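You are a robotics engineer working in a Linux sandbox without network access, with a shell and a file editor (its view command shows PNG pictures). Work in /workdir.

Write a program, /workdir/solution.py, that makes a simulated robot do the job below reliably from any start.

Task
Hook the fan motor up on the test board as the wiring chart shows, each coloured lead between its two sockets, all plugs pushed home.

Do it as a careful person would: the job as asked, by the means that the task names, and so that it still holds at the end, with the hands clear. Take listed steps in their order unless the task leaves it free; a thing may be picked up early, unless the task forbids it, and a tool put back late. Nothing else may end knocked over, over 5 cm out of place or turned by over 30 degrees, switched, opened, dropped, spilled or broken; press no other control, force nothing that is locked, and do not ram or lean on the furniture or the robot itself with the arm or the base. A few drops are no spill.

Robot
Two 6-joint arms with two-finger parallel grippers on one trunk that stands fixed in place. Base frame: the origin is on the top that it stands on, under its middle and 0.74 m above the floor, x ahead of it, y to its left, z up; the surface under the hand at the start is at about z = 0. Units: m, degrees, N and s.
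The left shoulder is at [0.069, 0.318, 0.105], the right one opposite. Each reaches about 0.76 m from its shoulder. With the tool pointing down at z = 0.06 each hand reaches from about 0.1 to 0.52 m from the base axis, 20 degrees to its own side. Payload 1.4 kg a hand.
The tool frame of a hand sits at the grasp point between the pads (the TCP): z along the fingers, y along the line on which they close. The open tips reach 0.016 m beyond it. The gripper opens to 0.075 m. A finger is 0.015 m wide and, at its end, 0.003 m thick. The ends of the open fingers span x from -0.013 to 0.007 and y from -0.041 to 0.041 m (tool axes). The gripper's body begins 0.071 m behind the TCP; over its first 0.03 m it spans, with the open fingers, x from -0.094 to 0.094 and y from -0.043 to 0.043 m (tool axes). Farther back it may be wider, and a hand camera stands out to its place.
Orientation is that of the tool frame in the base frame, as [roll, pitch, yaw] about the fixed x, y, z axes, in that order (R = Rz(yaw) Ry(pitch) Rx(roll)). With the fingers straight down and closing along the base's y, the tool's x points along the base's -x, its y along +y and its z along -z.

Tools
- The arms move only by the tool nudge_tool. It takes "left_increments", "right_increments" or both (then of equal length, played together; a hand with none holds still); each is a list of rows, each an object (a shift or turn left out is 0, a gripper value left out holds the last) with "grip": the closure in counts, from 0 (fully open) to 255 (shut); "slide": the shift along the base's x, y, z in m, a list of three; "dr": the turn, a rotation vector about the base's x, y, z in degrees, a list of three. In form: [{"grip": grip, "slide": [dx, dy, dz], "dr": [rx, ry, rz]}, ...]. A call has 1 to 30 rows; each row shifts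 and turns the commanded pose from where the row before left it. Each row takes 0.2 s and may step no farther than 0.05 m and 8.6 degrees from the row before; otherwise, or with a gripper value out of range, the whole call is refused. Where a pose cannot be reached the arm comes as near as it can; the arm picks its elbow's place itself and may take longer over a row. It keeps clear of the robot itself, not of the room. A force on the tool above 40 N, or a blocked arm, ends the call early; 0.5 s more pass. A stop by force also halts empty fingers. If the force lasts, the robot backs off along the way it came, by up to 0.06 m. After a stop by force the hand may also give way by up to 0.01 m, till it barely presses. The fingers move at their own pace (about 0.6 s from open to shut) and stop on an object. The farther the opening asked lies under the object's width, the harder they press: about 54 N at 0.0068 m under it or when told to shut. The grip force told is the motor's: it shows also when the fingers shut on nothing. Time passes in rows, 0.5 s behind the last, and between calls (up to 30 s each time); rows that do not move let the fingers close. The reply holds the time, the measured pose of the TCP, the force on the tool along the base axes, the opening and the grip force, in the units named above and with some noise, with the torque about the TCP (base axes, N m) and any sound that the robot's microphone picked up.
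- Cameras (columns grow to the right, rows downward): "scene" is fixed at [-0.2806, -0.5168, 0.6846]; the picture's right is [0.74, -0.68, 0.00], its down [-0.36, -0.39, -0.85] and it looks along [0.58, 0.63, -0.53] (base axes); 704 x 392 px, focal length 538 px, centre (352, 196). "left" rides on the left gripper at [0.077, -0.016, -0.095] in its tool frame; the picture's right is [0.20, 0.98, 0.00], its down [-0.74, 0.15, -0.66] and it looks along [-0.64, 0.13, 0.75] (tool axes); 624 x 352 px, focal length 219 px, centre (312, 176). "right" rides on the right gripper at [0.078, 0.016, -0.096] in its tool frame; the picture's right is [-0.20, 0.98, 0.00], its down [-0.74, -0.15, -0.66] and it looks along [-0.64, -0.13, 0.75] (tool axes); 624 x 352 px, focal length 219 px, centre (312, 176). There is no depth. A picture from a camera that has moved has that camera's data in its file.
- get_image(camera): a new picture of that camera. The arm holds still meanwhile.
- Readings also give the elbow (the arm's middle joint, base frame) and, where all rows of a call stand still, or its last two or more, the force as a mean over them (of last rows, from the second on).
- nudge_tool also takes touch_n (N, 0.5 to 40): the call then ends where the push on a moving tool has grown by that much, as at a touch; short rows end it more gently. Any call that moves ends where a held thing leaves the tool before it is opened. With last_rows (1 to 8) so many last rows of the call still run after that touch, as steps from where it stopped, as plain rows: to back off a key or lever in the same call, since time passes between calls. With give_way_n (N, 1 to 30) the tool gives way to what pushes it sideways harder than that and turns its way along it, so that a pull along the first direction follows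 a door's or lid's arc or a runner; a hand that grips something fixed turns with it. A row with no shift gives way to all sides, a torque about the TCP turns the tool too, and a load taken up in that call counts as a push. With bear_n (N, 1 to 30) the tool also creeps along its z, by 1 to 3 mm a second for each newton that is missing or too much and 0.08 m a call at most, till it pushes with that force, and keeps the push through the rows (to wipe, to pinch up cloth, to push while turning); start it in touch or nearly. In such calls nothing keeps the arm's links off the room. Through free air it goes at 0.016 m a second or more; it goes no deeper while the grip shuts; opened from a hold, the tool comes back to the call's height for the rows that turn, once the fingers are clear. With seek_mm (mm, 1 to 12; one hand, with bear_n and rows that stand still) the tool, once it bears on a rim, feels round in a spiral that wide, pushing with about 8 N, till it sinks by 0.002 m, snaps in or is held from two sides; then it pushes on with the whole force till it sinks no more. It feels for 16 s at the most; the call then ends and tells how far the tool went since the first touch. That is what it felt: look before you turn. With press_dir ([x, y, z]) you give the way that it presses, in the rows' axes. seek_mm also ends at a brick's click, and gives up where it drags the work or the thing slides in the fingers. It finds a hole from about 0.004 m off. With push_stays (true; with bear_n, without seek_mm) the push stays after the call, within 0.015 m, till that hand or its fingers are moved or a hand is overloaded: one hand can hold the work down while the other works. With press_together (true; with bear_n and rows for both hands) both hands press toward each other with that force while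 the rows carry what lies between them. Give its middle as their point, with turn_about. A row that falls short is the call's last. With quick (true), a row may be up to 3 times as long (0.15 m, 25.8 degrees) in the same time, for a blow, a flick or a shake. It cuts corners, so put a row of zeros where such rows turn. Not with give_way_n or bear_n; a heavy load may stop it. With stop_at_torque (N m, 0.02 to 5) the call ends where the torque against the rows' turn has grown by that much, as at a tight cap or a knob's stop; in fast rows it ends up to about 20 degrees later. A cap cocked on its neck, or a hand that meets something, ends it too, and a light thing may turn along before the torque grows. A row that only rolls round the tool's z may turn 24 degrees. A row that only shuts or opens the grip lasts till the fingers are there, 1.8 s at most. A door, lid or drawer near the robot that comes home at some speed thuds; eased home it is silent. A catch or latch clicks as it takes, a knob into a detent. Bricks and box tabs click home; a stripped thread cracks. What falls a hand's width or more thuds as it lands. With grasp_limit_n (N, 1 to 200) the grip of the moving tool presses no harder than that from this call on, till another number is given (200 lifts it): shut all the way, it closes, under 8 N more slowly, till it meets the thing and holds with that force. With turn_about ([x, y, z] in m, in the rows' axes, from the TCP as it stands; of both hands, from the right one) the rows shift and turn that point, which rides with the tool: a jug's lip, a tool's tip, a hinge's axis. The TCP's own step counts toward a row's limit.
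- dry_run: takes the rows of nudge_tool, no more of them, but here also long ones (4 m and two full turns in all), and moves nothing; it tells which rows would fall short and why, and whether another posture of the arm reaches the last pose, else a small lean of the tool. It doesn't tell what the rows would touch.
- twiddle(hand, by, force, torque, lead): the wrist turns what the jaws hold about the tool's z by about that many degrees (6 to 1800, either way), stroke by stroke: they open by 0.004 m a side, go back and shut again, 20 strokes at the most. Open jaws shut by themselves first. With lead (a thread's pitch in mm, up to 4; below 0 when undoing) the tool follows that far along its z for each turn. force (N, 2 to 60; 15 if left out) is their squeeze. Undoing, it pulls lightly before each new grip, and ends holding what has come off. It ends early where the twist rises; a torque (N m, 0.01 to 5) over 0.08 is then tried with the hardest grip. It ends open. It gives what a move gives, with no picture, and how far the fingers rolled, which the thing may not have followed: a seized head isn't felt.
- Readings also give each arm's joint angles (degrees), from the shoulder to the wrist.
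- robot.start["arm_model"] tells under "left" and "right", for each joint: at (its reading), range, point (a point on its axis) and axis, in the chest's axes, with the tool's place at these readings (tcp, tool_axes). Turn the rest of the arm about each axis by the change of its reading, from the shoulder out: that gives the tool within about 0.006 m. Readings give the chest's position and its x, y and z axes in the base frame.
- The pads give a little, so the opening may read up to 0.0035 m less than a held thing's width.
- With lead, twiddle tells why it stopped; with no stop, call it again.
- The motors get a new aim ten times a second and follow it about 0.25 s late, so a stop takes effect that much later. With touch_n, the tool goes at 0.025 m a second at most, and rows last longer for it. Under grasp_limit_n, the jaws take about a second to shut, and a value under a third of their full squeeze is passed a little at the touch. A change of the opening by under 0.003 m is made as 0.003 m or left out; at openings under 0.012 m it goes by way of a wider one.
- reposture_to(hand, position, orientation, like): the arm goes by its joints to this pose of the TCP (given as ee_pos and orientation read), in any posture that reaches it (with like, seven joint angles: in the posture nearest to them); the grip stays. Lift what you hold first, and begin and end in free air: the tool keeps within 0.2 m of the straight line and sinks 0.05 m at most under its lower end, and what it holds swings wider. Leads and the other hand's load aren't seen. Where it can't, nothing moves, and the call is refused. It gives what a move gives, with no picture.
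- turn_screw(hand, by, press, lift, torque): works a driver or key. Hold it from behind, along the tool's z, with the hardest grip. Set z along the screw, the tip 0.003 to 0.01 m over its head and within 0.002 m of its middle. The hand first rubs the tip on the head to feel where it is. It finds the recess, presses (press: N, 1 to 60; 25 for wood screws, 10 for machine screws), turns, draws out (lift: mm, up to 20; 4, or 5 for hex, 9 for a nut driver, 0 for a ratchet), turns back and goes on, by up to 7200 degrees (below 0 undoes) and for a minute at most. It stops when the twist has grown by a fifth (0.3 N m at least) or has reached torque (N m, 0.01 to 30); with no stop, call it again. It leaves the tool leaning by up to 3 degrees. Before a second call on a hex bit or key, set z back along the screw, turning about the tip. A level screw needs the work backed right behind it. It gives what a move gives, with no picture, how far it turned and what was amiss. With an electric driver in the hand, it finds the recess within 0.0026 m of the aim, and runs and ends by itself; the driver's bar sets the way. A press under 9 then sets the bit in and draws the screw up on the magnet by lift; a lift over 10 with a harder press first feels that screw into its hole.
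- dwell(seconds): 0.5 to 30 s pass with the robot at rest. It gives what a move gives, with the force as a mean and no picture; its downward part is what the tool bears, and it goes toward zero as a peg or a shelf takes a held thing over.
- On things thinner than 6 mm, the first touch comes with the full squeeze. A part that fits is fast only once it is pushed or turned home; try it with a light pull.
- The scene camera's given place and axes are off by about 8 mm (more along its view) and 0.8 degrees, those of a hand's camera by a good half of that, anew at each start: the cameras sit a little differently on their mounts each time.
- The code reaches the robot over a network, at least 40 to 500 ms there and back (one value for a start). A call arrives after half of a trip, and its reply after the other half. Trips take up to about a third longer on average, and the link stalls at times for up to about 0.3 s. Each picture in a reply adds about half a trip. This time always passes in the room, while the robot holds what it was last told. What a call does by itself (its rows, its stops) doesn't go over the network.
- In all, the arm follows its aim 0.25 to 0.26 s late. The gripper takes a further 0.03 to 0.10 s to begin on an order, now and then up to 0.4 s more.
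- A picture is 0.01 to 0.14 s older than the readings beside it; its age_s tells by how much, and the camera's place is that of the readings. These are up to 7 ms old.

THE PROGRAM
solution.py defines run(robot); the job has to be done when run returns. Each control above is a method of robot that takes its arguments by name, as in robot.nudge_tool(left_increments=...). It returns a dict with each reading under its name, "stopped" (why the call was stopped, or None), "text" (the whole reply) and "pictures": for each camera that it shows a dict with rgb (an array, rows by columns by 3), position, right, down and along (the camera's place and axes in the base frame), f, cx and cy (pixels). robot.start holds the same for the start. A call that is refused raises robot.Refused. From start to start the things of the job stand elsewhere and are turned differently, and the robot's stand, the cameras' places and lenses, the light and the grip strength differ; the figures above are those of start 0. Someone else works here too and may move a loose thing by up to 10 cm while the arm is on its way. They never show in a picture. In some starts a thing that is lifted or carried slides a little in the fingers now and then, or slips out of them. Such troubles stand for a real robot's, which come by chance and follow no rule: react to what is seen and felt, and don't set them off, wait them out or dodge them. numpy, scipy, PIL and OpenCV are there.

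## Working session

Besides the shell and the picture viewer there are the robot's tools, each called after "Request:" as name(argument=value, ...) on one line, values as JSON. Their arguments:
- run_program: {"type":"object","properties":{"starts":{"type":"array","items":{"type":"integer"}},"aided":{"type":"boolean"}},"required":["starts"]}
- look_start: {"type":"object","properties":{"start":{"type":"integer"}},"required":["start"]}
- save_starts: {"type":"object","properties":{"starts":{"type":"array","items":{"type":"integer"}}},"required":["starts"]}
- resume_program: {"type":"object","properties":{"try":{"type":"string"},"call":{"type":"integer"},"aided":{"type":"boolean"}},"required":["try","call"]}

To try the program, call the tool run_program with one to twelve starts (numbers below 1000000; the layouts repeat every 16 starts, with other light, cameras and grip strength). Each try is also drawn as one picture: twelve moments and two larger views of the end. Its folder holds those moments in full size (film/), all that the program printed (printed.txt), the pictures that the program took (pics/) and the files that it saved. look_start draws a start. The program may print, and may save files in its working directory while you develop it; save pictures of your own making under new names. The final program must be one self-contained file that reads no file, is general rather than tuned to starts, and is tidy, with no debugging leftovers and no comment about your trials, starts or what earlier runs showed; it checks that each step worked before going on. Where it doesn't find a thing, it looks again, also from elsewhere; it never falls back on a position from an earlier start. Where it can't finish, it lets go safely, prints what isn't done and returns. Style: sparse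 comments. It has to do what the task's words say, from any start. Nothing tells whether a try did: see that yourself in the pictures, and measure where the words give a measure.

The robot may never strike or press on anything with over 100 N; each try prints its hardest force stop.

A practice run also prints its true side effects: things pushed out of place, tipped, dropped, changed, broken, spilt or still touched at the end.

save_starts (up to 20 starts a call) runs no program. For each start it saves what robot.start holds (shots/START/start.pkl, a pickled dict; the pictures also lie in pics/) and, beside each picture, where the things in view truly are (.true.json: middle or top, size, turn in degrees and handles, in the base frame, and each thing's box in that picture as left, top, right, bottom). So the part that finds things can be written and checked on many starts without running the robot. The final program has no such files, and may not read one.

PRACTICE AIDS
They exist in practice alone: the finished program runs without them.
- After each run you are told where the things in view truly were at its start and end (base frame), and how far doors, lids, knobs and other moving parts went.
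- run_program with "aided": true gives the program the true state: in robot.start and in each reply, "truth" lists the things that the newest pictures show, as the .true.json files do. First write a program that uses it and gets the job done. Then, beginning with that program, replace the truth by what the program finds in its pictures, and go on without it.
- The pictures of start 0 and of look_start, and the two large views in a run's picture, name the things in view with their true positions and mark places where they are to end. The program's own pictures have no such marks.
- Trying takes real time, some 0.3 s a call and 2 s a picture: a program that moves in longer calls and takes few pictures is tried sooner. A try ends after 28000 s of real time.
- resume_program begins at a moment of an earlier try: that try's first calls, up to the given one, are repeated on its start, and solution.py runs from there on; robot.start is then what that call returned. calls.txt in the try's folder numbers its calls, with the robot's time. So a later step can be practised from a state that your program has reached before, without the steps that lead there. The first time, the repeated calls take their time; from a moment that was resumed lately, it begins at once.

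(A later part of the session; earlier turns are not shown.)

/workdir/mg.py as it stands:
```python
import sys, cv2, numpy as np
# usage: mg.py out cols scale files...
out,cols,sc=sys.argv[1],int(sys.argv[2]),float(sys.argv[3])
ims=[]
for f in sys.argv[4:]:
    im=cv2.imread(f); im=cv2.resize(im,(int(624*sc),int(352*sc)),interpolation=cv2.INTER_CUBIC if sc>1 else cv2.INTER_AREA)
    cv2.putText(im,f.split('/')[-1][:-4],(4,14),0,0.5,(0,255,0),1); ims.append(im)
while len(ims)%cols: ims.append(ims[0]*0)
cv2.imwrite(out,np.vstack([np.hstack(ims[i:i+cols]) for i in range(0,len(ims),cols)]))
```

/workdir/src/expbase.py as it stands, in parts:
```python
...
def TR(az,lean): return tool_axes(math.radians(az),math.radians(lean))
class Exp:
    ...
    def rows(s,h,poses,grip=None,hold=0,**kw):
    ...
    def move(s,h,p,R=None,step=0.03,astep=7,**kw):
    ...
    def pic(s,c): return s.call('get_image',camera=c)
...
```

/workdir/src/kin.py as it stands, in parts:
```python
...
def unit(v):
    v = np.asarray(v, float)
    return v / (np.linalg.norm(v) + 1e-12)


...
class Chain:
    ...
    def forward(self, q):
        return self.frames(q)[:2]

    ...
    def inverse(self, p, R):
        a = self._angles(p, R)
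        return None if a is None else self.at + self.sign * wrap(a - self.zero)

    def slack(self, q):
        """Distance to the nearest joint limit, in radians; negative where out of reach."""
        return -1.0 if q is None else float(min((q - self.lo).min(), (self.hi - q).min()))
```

```bash
cd /workdir; sed -n 15,48p runs/004_start8/printed.txt | cut -c1-150; P=runs/004_start8/pics; ls $P | grep png | tr '\n' ' '; python3 mg.py tmp/a.png 2 1.2 $P/07*_right.png
```

```text
#24  l t=28.4 p[298.7 118.6 131. ] e[-1.3 -1.4  1. ] r[-0.1 -0.1  0.3] dq[ 0.27 -0.23  0.04  0.05 -0.03  0.57] F[0.1, 0.3, 1.3] op 0.0131 gf 0.0 
#26  l t=29.5 p[298.4 118.1 130.9] e[-1.6  0.1  0.9] r[-0.1 -0.1  0.2] dq[ 0.1  -0.46  0.35 -0.03 -0.03  0.3 ] F[-1.0, 0.5, -0.3] op 0.0131 gf 0.0 
#27  l t=30.4 p[297.9 117.5 131.1] e[-2.1  1.5  1.1] r[-0.1 -0.1  0.1] dq[-0.05 -0.71  0.63 -0.05 -0.03  0.05] F[-1.9, 1.5, -0.2] op 0.0131 gf 0.1 
#28  l t=31.2 p[297.7 116.6 130.7] e[-2.3  2.6  0.7] r[-0.  0.  0.] dq[-0.16 -0.75  0.79 -0.04  0.   -0.16] F[-4.0, 3.8, -1.8] op 0.0131 gf 0.0 
#29  l t=32.1 p[298.4 113.9 131.1] e[-1.6  1.9  1.1] r[-0.2 -0.2 -0.1] dq[-0.14 -0.78  0.71 -0.2  -0.06 -0.24] F[-2.3, 1.8, -1.8] op 0.0131 gf 0.0 
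#30  l t=33.0 p[299.5 111.3 131.5] e[-0.5  1.3  1.5] r[-0.2 -0.3 -0.2] dq[-0.11 -0.57  0.33 -0.12 -0.   -0.31] F[-3.9, 2.9, -1.5] op 0.0131 gf 0.0 
#31  l t=33.8 p[299.4 109.7 131.1] e[-0.6  1.7  1.1] r[-0.2 -0.3 -0.2] dq[-0.16 -0.64  0.52 -0.24  0.   -0.36] F[-3.5, 2.8, -2.4] op 0.0131 gf 0.1 
#32  l t=34.7 p[298.9 107.6 130.9] e[-1.1  1.6  0.9] r[-0.2 -0.2 -0.2] dq[-0.12 -0.65  0.59 -0.22 -0.05 -0.32] F[-6.8, 5.1, -5.4] op 0.0131 gf 0.1 
#33  l t=35.6 p[299.3 104.9 131.1] e[-0.7  0.9  1.1] r[-0.3 -0.4 -0.1] dq[-0.06 -0.7   0.58 -0.38 -0.02 -0.16] F[-3.8, 3.4, -1.5] op 0.0131 gf 0.0 
#34  l t=36.5 p[299.6 105.2 131.1] e[-0.4 -0.8  1.1] r[-0.4 -0.4 -0.1] dq[ 0.11 -0.48  0.3  -0.37 -0.1   0.01] F[-2.6, 1.9, -2.0] op 0.0131 gf 0.0 
#35  l t=37.3 p[300.5 106.5 131.2] e[ 0.5 -1.5  1.2] r[-0.4 -0.5  0.1] dq[ 0.13 -0.32  0.05 -0.37 -0.05  0.22] F[-0.6, 0.3, 0.3] op 0.0131 gf 0.1 
#36  l t=38.2 p[300.9 107.  131.2] e[ 0.9 -3.   1.2] r[-0.4 -0.5  0.2] dq[ 0.29 -0.06 -0.28 -0.3  -0.05  0.49] F[-0.1, -0.8, 0.6] op 0.0131 gf 0.2 
#37  l t=39.1 p[301.6 109.2 130.8] e[ 1.6 -2.8  0.8] r[-0.3 -0.3  0.3] dq[ 0.17  0.24 -0.54 -0.12 -0.08  0.47] F[2.7, -2.3, 2.4] op 0.0131 gf 0.0 
#38  l t=40.0 p[301.3 110.4 129.9] e[ 1.3 -3.6 -0.1] r[-0.2 -0.2  0.3] dq[ 0.33  0.4  -0.52 -0.16 -0.05  0.63] F[5.8, -4.3, 3.0] op 0.0131 gf 0.0 
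#39  l t=40.9 p[300.5 112.1 128.5] e[ 0.5 -3.9 -1.5] r[0.1 0.1 0.3] dq[ 0.49  0.67 -0.49 -0.04  0.03  0.79] F[2.5, -2.3, 1.0] op 0.0131 gf 0.1 
#40  l t=41.8 p[300.8 114.9 127.5] e[ 0.8 -3.1 -2.5] r[0.2 0.4 0.3] dq[ 0.31  0.9  -0.51  0.05 -0.05  0.61] F[3.9, -4.4, 2.8] op 0.0131 gf 0.0 
#41  l t=42.7 p[300.9 117.4 127.9] e[ 0.9 -2.6 -2.1] r[0.2 0.4 0.4] dq[ 0.22  0.85 -0.53  0.12 -0.05  0.62] F[3.0, -2.8, 1.5] op 0.0131 gf 0.0 
#42  l t=43.5 p[301.3 118.2 128.1] e[-0.7 -1.8 -1.9] r[0.3 0.5 0.4] dq[ 0.27  0.58 -0.21  0.22 -0.02  0.67] F[-0.7, -0.7, -0.5] op 0.0131 gf 0.0 
#43  l t=44.4 p[302.1 119.3 127.8] e[-1.9 -0.7 -2.2] r[0.3 0.4 0.4] dq[ 0.25  0.14  0.4  -0.04  0.04  0.64] F[-0.1, -0.8, -0.5] op 0.0131 gf 0.0 
#44  l t=45.3 p[302.2 119.2 127.8] e[-3.8 -0.8 -2.2] r[0.2 0.4 0.4] dq[ 0.39 -0.27  0.91 -0.2  -0.05  0.79] F[-2.7, 0.9, -2.6] op 0.0131 gf 0.1 
#45  l t=46.2 p[304.9 119.5 129.4] e[-3.1 -0.5 -0.6] r[-0.   0.   0.4] dq[ 0.3  -0.58  0.88 -0.3   0.    0.7 ] F[-3.2, 1.0, -2.2] op 0.0131 gf 0.0 
#46  l t=47.0 p[307.3 119.4 130.7] e[-2.7 -0.6  0.7] r[-0.2 -0.3  0.3] dq[ 0.28 -0.82  0.84 -0.38 -0.01  0.58] F[-4.7, 3.1, -3.2] op 0.0131 gf 0.0 
#47  l t=47.9 p[309.5 119.  130.1] e[-2.5 -1.   0.1] r[-0.2 -0.4  0.3] dq[ 0.35 -0.82  0.96 -0.59  0.04  0.64] F[-4.1, 2.0, -2.4] op 0.0131 gf 0.0 
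#48  l t=48.8 p[312.1 118.3 130.8] e[-1.9 -1.7  0.8] r[-0.3 -0.5  0.3] dq[ 0.37 -0.75  0.7  -0.54  0.01  0.67] F[-3.9, 1.9, -2.1] op 0.0131 gf 0.1 
#49  l t=49.7 p[314.6 118.5 130.3] e[-1.4 -1.5  0.3] r[-0.3 -0.5  0.3] dq[ 0.3  -0.68  0.73 -0.64  0.01  0.6 ] F[-6.0, 2.3, -4.3] op 0.0131 gf 0.1 
#50  l t=50.5 p[314.4 118.1 130.4] e[ 0.4 -1.9  0.4] r[-0.3 -0.5  0.3] dq[ 0.2  -0.28  0.18 -0.49  0.01  0.5 ] F[-3.5, 1.8, -1.8] op 0.0131 gf 0.1 
#51  l t=51.5 p[314.2 117.5 130.4] e[ 2.2 -2.5  0.4] r[-0.4 -0.6  0.2] dq[ 0.13  0.03 -0.23 -0.52 -0.03  0.33] F[-0.9, 0.6, 0.0] op 0.0131 gf 0.0 
#52  l t=52.3 p[312.9 118.  129.1] e[ 2.9 -2.  -0.9] r[-0.2 -0.3  0.2] dq[ 0.    0.43 -0.41 -0.39 -0.01  0.2 ] F[3.1, -2.5, 1.0] op 0.0131 gf 0.0 
#53  l t=53.2 p[311.  118.7 127.6] e[ 3.  -1.3 -2.4] r[0.  0.  0.1] dq[-0.09  0.71 -0.37 -0.34  0.    0.01] F[6.7, -3.7, 1.8] op 0.0131 gf 0.0 
#54  l t=54.1 p[308.9 119.2 127.8] e[ 2.9 -0.8 -2.2] r[ 0.1  0.2 -0. ] dq[-0.15  0.85 -0.55 -0.07 -0.02 -0.15] F[4.5, -2.2, 1.8] op 0.0131 gf 0.1 
#55  l t=55.0 p[305.7 120.2 126.9] e[ 1.7  0.2 -3.1] r[ 0.3  0.5 -0.1] dq[-0.17  0.84 -0.28  0.02 -0.01 -0.27] F[1.8, -0.6, -0.6] op 0.0131 gf 0.2 
#56  l t=55.9 p[304.1 119.6 127.5] e[ 2.1 -0.4 -2.5] r[ 0.3  0.4 -0.2] dq[-0.09  0.92 -0.53  0.11  0.04 -0.29] F[4.8, -1.4, 1.5] op 0.0131 gf 0.0 
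#57  l t=56.7 p[302.6 119.4 127.8] e[ 2.6 -0.6 -2.2] r[ 0.3  0.4 -0.2] dq[-0.11  1.04 -0.74  0.2   0.04 -0.31] F[4.4, -2.3, 1.9] op 0.0131 gf 0.1 
#58  l t=57.6 p[301.1 120.6 126. ] e[ 1.1  0.6 -2. ] r[ 0.3  0.6 -0.2] dq[-0.2   0.77 -0.41  0.31 -0.06 -0.4 ] F[3.7, -2.6, 1.6] op 0.0131 gf 0.0 
000_left.png 000_right.png 000_scene.png 002_left.png 003_left.png 006_left.png 007_left.png 008_left.png 010_left.png 012_left.png 014_left.png 015_left.png 017_left.png 020_left.png 022_left.png 025_left.png 027_left.png 030_left.png 085_right.png 087_right.png 091_right.png 094_right.png [ WARN:0@0.010] global loadsave.cpp:275 findDecoder imread_('runs/004_start8/pics/07*_right.png'): can't open/read file: check file path/integrity
Traceback (most recent call last):
  File "/workdir/mg.py", line 6, in <module>
    im=cv2.imread(f); im=cv2.resize(im,(int(624*sc),int(352*sc)),interpolation=cv2.INTER_CUBIC if sc>1 else cv2.INTER_AREA)
                         ~~~~~~~~~~^^^^^^^^^^^^^^^^^^^^^^^^^^^^^^^^^^^^^^^^^^^^^^^^^^^^^^^^^^^^^^^^^^^^^^^^^^^^^^^^^^^^^^^^
cv2.error: OpenCV(4.12.0) /io/opencv/modules/imgproc/src/resize.cpp:4208: error: (-215:Assertion failed) !ssize.empty() in function 'resize'
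```

View /workdir/tmp/a.png

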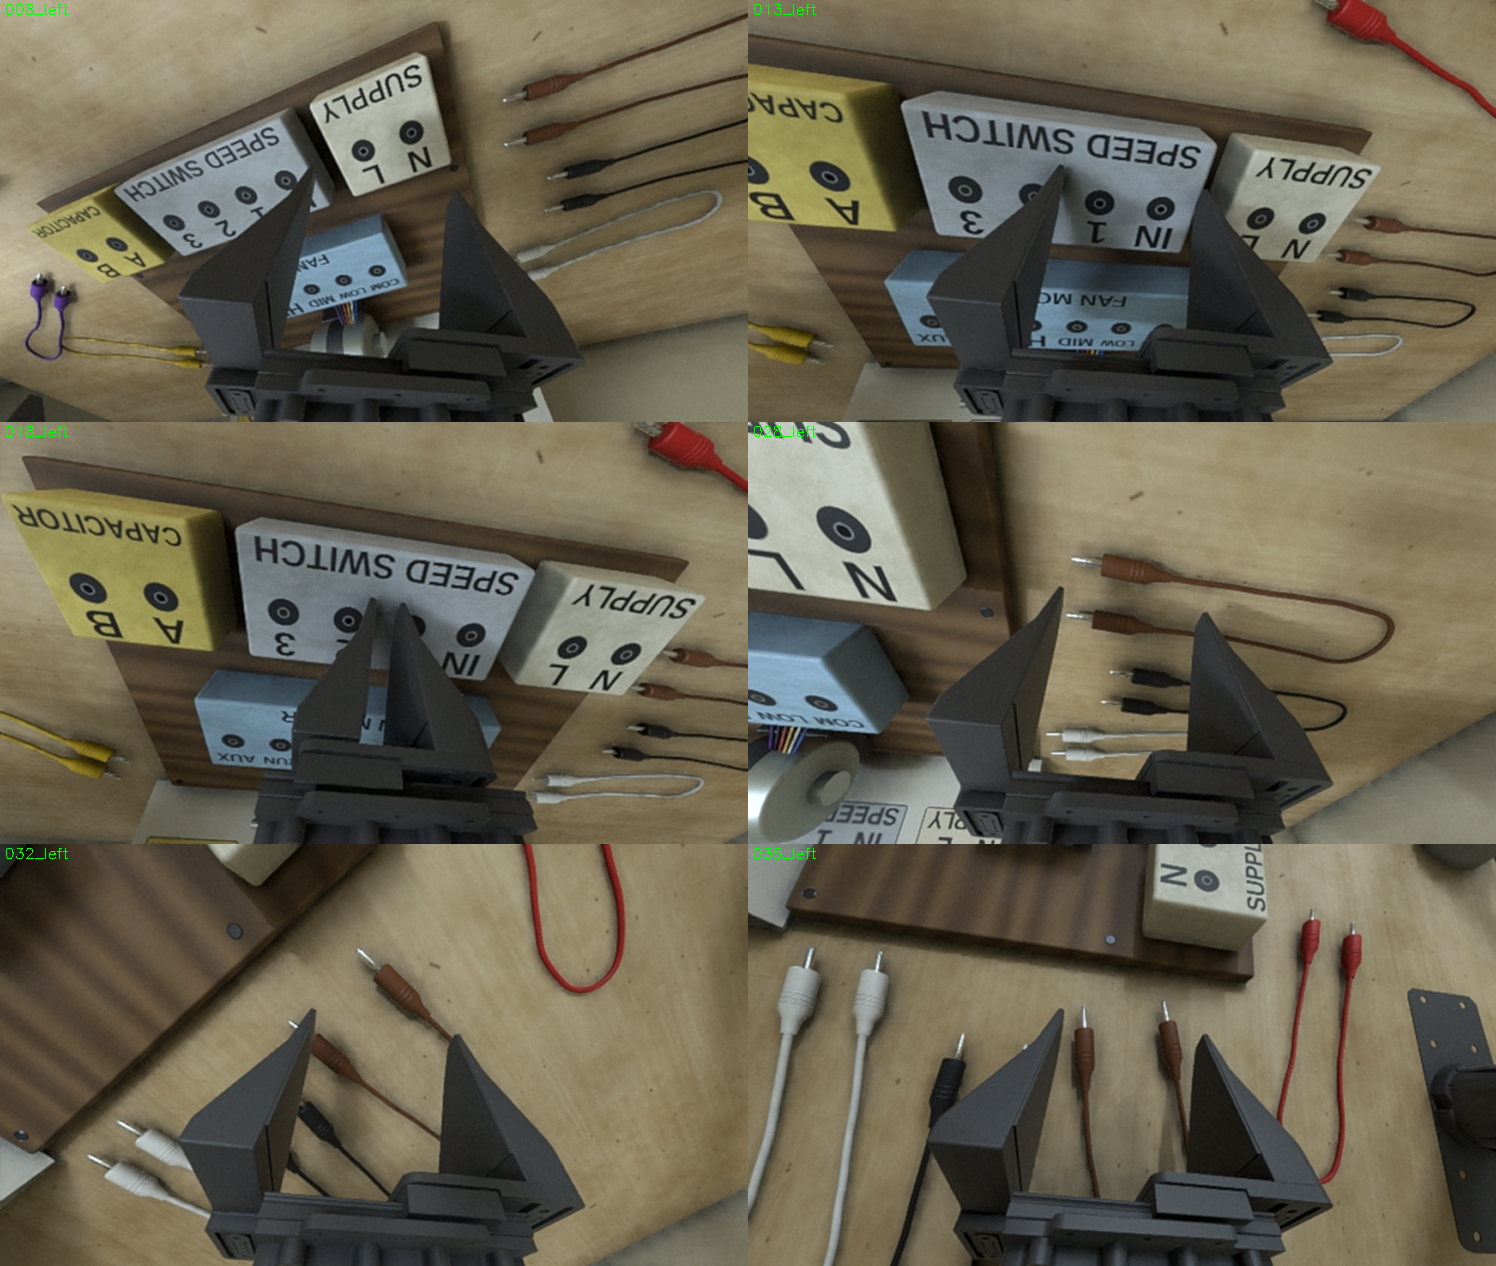

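```bash
cd /workdir; P=runs/004_start8/pics; python3 mg.py tmp/a.png 2 1.1 $P/08*_right.png $P/09*_right.png;  python3 mg.py tmp/b.png 3 0.8 $P/00[2-9]_left.png $P/01*_left.png $P/02[025]*_left.png; head -15 runs/004_start8/printed.txt | cut -c1-150
```

```text
#1  l t=2.2 p[330.7 150.1 146.5] e[ 0.7  0.1 -3.5] r[-0.2  0.9  0.5] dq[-0.41  0.72 -0.03  0.02 -0.59  0.09] F[-1.3, 0.1, -2.7] op 0.075 gf 0.0 
UNREACHABLE [0.3  0.08 0.14] [39.1346 26.1177 70.0015 88.6014 88.3622 19.0721]
#4  l t=5.0 p[282.1  -0.1 141.6] e[ 2.1 -0.1  1.6] r[-0.9 -0.5 -0.3] dq[-0.29 -0.62  0.49 -0.88 -0.23 -0.59] F[-5.2, 4.5, -3.0] op 0.075 gf 0.1 
UNREACHABLE [0.33 0.   0.13] [43.6839 40.1249 49.0647 90.806  89.9996 43.689 ]
UNREACHABLE [0.38 0.   0.14] None
#8  l t=7.8 p[339.5  -0.7 195.3] e[-0.5 -0.7 -4.7] r[0.3 1.1 0.3] dq[-0.16  0.85 -0.38  0.59 -0.6   0.44] F[2.4, -3.2, 1.6] op 0.075 gf 0.1 
#10  l t=9.9 p[299.5   1.7 106.1] e[-0.5  1.7 -3.9] r[ 0.9  0.7 -0.2] dq[-0.15  0.61 -0.11  0.49 -0.22 -0.3 ] F[3.1, -3.3, 1.8] op 0.075 gf 0.1 
UNREACHABLE [0.33 0.   0.13] [ 51.8724  41.2556  47.1351  91.6049  89.9996 -38.1225]
UNREACHABLE [ 0.33 -0.07  0.13] None
#14  l t=14.4 p[328.4  50.6 120.3] e[-1.6  0.6  0.3] r[-0.1 -0.4  0.4] dq[ 0.2  -0.82  0.96 -0.75  0.36  0.5 ] F[-4.4, 2.4, -1.4] op 0.075 gf 0.1 
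#16  l t=16.7 p[330.  100.5 131.1] e[0.  0.5 1.1] r[-0.8 -0.2 -0.3] dq[-0.25 -0.77  0.66 -0.57 -0.47 -0.54] F[-3.4, 4.9, -2.6] op 0.075 gf 0.0 
#18  l t=19.0 p[300.3  98.7 125.9] e[ 0.3 -1.3 -4.1] r[ 0.3  1.  -0.4] dq[-0.03  1.13 -0.43  0.28 -0.42 -0.42] F[3.2, -0.9, 0.7] op 0.075 gf 0.0 
#20  l t=23.3 p[300.2  96.9 128.2] e[ 0.2 -3.1 -1.8] r[ 0.1  0.8 -0.8] dq[ 0.28  1.23 -0.98  0.5  -0.38 -0.52] F[3.7, -2.9, 1.5] op 0.075 gf 0.1 
#22  l t=25.2 p[299.3  51.7 130.7] e[-0.7  1.7  0.7] r[-0.4 -0.  -0.4] dq[-0.29 -0.52  0.55 -0.27 -0.27 -0.69] F[-3.9, 4.0, -2.6] op 0.075 gf 0.0 
#24  l t=28.4 p[298.7 118.6 131. ] e[-1.3 -1.4  1. ] r[-0.1 -0.1  0.3] dq[ 0.27 -0.23  0.04  0.05 -0.03  0.57] F[0.1, 0.3, 1.3] op 0.0131 gf 0.0 
```

View /workdir/tmp/a.png

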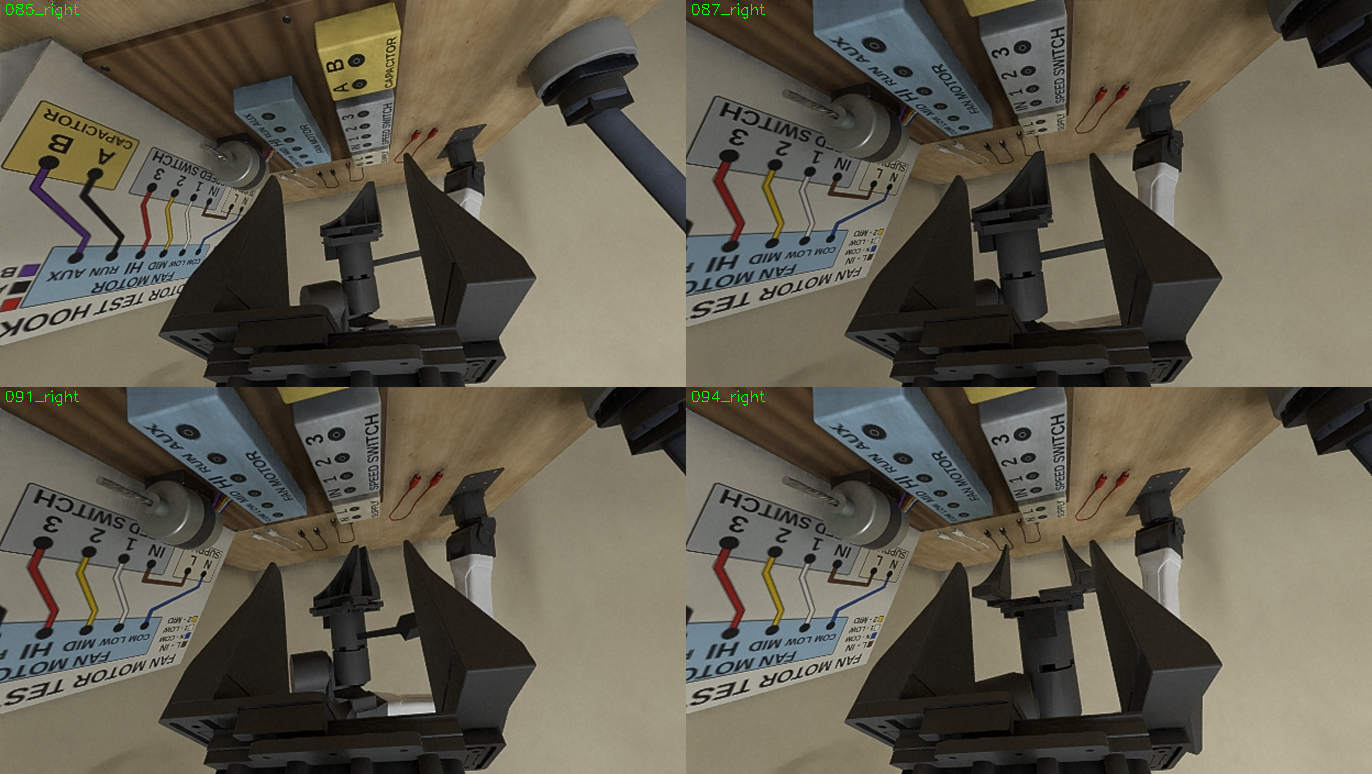

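View /workdir/tmp/b.png

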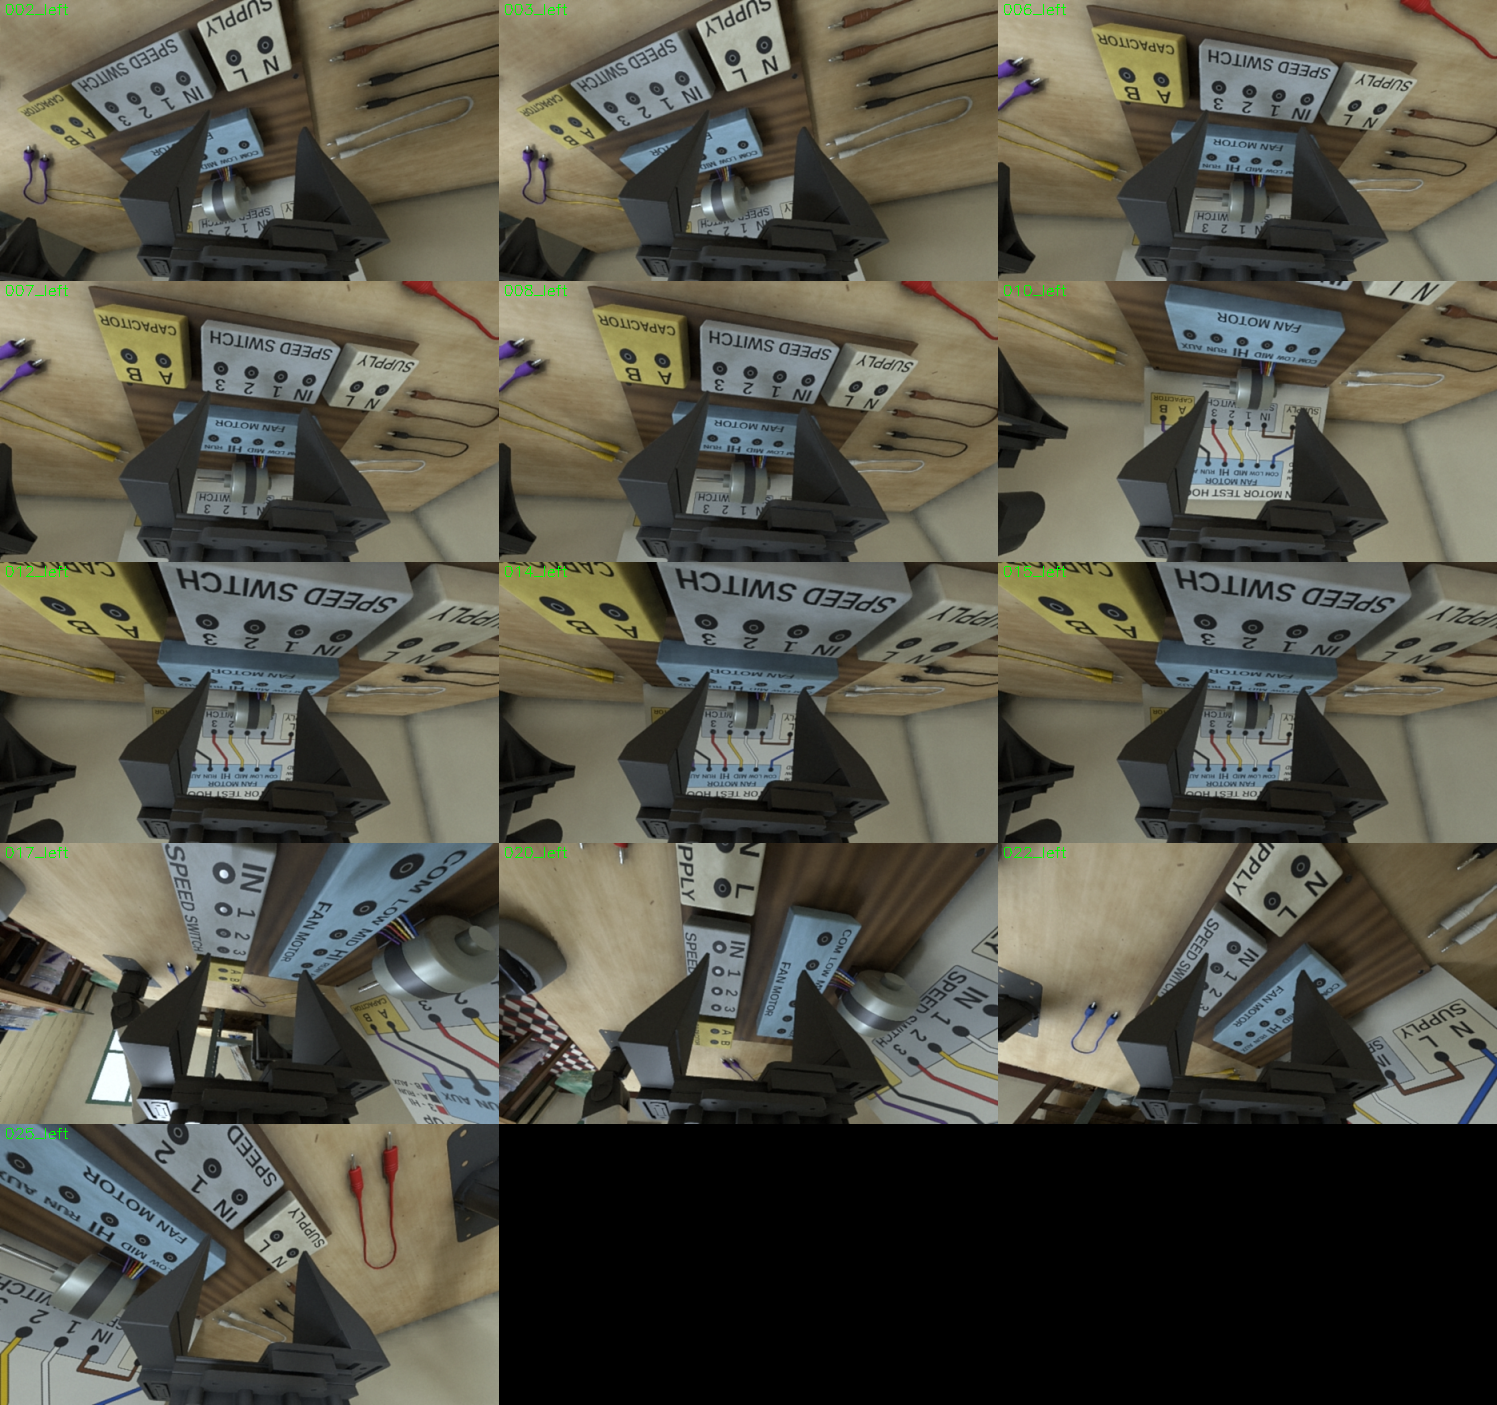

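```bash
cd /workdir; cat > dev.py <<'E'
import pickle, json, glob, os, sys
exec(open('/workdir/src/kin.py').read())
np.set_printoptions(precision=4,suppress=True,linewidth=160)
def loadpic(f):
    f=f[:-4] if f.endswith('.png') else f
    d=json.load(open(f+'.json')); d={k:(np.array(v) if isinstance(v,list) else v) for k,v in d.items()}
    d['rgb']=cv2.imread(f+'.png')[...,::-1].copy(); return d
def proj(p,X):
    d=np.asarray(X)-p['position']; z=d@p['along']
    return np.stack([p['cx']+p['f']*(d@p['right'])/z,p['cy']+p['f']*(d@p['down'])/z],-1)
def rect(p,z,x0,x1,y0,y1,res):
    xs=np.arange(x1,x0,-res); ys=np.arange(y1,y0,-res)
    X=np.stack(np.broadcast_arrays(xs[:,None],ys[None,:],z),-1)
    uv=(proj(p,X)-0.5).astype(np.float32)
    uv[(X-p['position'])@p['along']<0.01]=-10
    return cv2.remap(p['rgb'],uv[...,0],uv[...,1],cv2.INTER_CUBIC)
def save(f,im): cv2.imwrite(f,np.ascontiguousarray(im[...,::-1]))
def grid(ims,cols):
    ims=list(ims)
    while len(ims)%cols: ims.append(ims[0]*0)
    return np.vstack([np.hstack(ims[i:i+cols]) for i in range(0,len(ims),cols)])
E
cat > tmp/t2.py <<'E'
exec(open('dev.py').read())
P='runs/004_start8/pics/'
ims=[]
for f in ['000_scene','002_left','006_left','010_left','025_left','085_right']:
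    im=rect(loadpic(P+f),0.045,0.2,0.5,-0.2,0.2,0.0008)
    for x in np.arange(0.2,0.5,0.05): cv2.line(im,(0,int((0.5-x)/0.0008)),(500,int((0.5-x)/0.0008)),(0,255,0),1)
    for y in np.arange(-0.2,0.2,0.05): cv2.line(im,(int((0.2-y)/0.0008),0),(int((0.2-y)/0.0008),400),(0,255,0),1)
    ims.append(im)
save('tmp/a.png',grid(ims,3))
E
python3 tmp/t2.py
```

```text
(no output)
```

View /workdir/tmp/a.png

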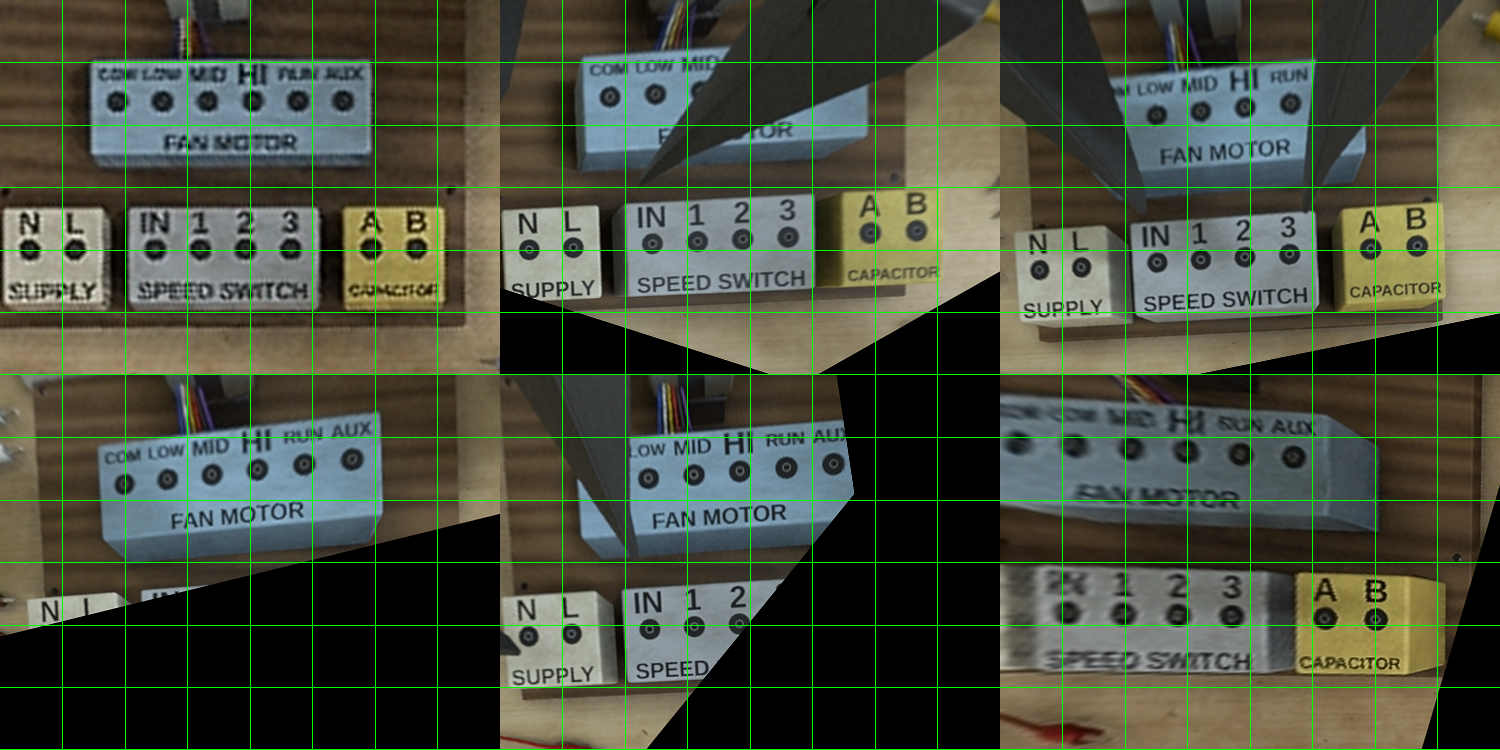

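```bash
cd /workdir; cat > tmp/t3.py <<'E'
exec(open('dev.py').read())
ims=[]
for i in range(16):
    p=loadpic(f'shots/{i}/pics/000_scene')
    T=json.load(open(f'shots/{i}/pics/000_scene.true.json'))['things']
    yb={0:.22,1:.17,2:.22,3:-.2,4:-.08,5:.22,6:-.2,7:-.08,8:.02,9:.22,10:.04,11:.02,12:.24,13:.22,14:-.07,15:.22}[i]
    im=rect(p,0.045,0.18,0.52,yb-0.23,yb+0.23,0.0012)
    cv2.putText(im,str(i),(4,14),0,0.5,(0,255,0),1)
    ims.append(im[:280,:380])
save('tmp/a.png',grid(ims,4))
E
python3 tmp/t3.py
```

```text
(no output)
```

View /workdir/tmp/a.png

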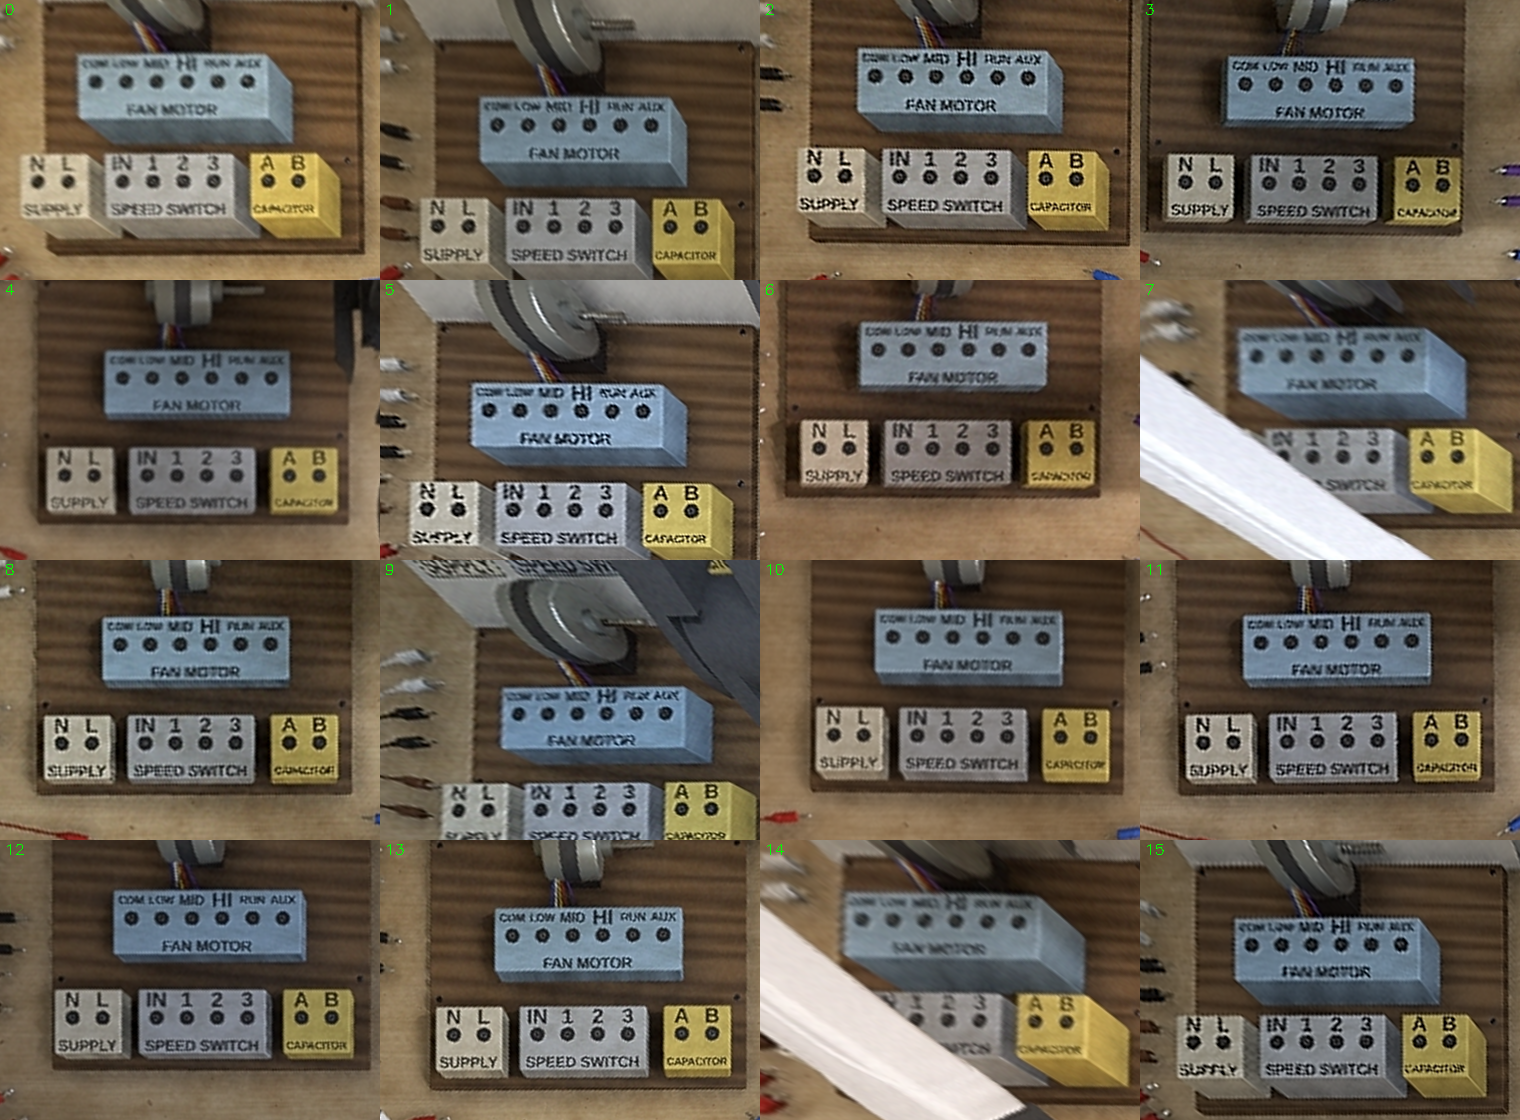

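```bash
cd /workdir; cat > tmp/t4.py <<'E'
exec(open('dev.py').read())
P='runs/004_start8/pics/'
ims=[]
for f in ['022_left','030_left']:
    im=loadpic(P+f)['rgb'][120:352,130:510].astype(float)
    im=(255*(im/255)**0.6).astype(np.uint8)
    im=cv2.resize(im,None,fx=3,fy=3,interpolation=cv2.INTER_CUBIC)
    for x in range(140,510,20): cv2.putText(im,str(x),((x-130)*3-12,10),0,0.35,(0,255,0),1); cv2.line(im,((x-130)*3,12),((x-130)*3,20),(0,255,0),1)
    for y in range(140,352,20): cv2.putText(im,str(y),(0,(y-120)*3+4),0,0.35,(0,255,0),1); cv2.line(im,(24,(y-120)*3),(32,(y-120)*3),(0,255,0),1)
    ims.append(im)
save('tmp/a.png',grid(ims,1))
a=loadpic(P+'087_right')['rgb'][120:300,220:420]; b=loadpic(P+'094_right')['rgb'][120:300,220:420]; c=loadpic(P+'091_right')['rgb'][120:300,220:420]
save('tmp/b.png',cv2.resize((255*(np.hstack([a,b,c])/255)**0.6).astype(np.uint8),None,fx=2.5,fy=2.5,interpolation=cv2.INTER_CUBIC))
E
python3 tmp/t4.py
```

```text
(no output)
```

View /workdir/tmp/a.png

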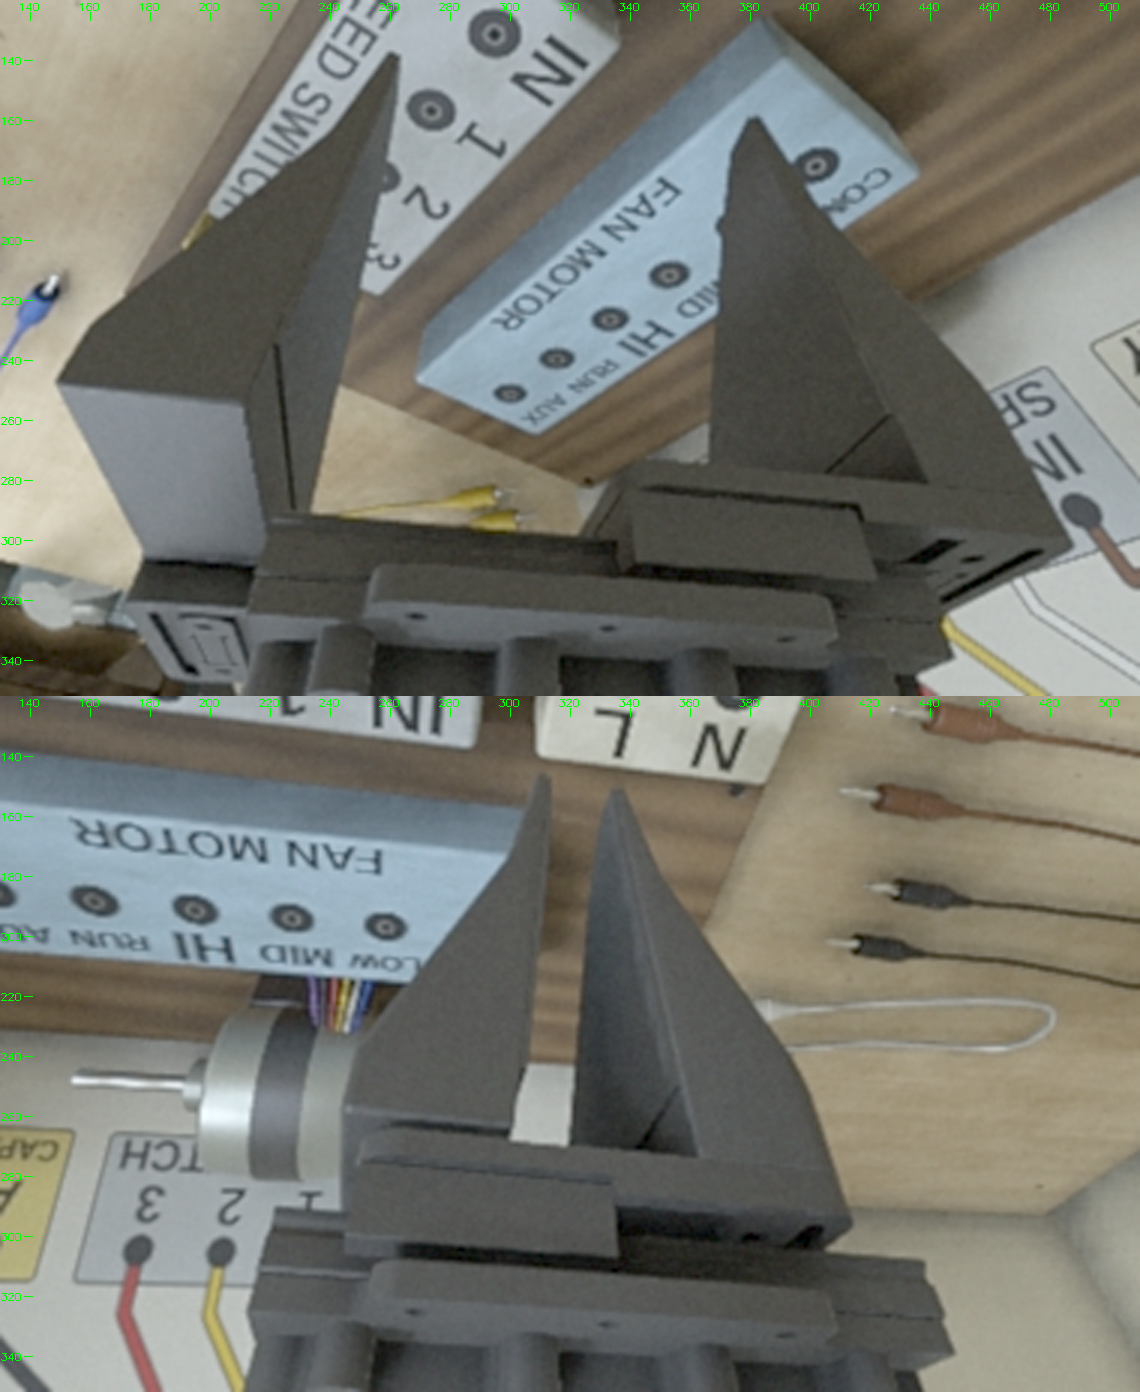

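View /workdir/tmp/b.png

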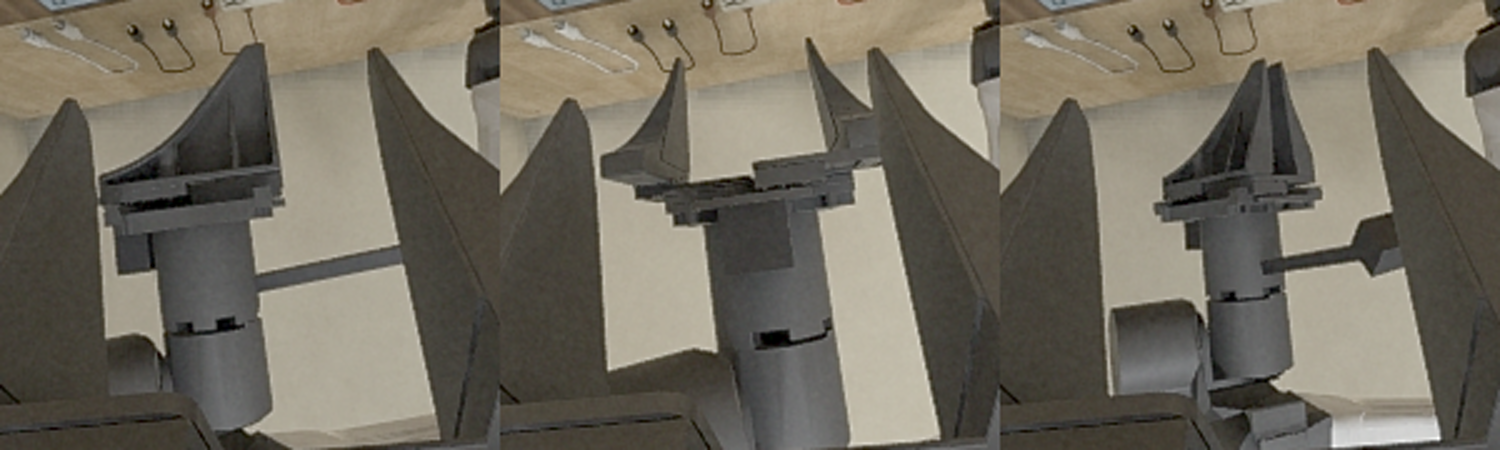

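```bash
cd /workdir
cat > exp/e3.py <<'E'
def run(robot):
    e=Exp(robot)
    try:
        T={t['name']:t['centre'] for t in robot.start['truth']}
        cam=robot.start['pictures']['scene']['position']
        B={0.044:(0.30,0.02),-0.281:(0.305,0.24),0.068:(0.30,-0.21),-0.198:(0.245,0.24)}[round(float(cam[0]),3)]
        rng=np.random.default_rng(int(abs(cam[0])*1000))
        for h in ('left','right'):
            c=e.ch[h]; home=e.cmd[h]; sg=1 if h=='left' else -1
            e.move(h,home[0]+[0,0,0.025],grip=255)
            n=0
            while n<22:
                p=np.array([B[0]+rng.uniform(-0.05,0.1),B[1]+rng.uniform(-0.25,0.25),rng.uniform(0.125,0.2)])
                d=p-c.base; az=math.degrees(math.atan2(d[1],d[0]))+rng.uniform(-100,100); l=rng.uniform(-40,40)
                if l<-15 and p[2]<0.16: continue
                R=TR(az,l); q=c.inverse(p,R)
                if c.slack(q)<0.08 or np.linalg.norm((p+R@c.wrist-c.base)[:2])<0.15: continue
                cp=p+R@[0.077,0,-0.095]; al=R@[-0.64,0,0.75]; dn=R@[-0.74,0,-0.66]; v=unit(al-0.3*dn)
                if v[2]>-0.3: continue
                hit=cp+v*(0.045-cp[2])/v[2]
                if not(-0.03<hit[0]-B[0]<0.13 and abs(hit[1]-B[1])<0.12): continue
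                if max((p+R@[-0.09,y,-0.07])[0] for y in(-.05,.05))>B[0]+0.2: continue
                q0=c.inverse(*e.cmd[h]); k=int(np.degrees(abs(q-q0)).max()/4)+2
                poses=[c.forward(q0+(q-q0)*i/k) for i in range(1,k+1)]
                if min(min((x[0]+x[1]@b)[2] for b in([0,0,0.016],[-0.09,0,-0.06],[0.09,0,-0.09])) for x in poses)<min(0.09,e.cmd[h][0][2]-0.02): continue
                e.rows(h,poses,hold=2); e.pic(h); n+=1
            q=c.inverse(*home); q0=c.inverse(*e.cmd[h]); k=int(np.degrees(abs(q-q0)).max()/4)+2
            e.rows(h,[c.forward(q0+(q-q0)*i/k) for i in range(1,k+1)],hold=2); e.pic(h)
    finally:
        e.save()
E
cat src/kin.py src/expbase.py exp/e3.py > solution.py
```

```text
(no output)
```

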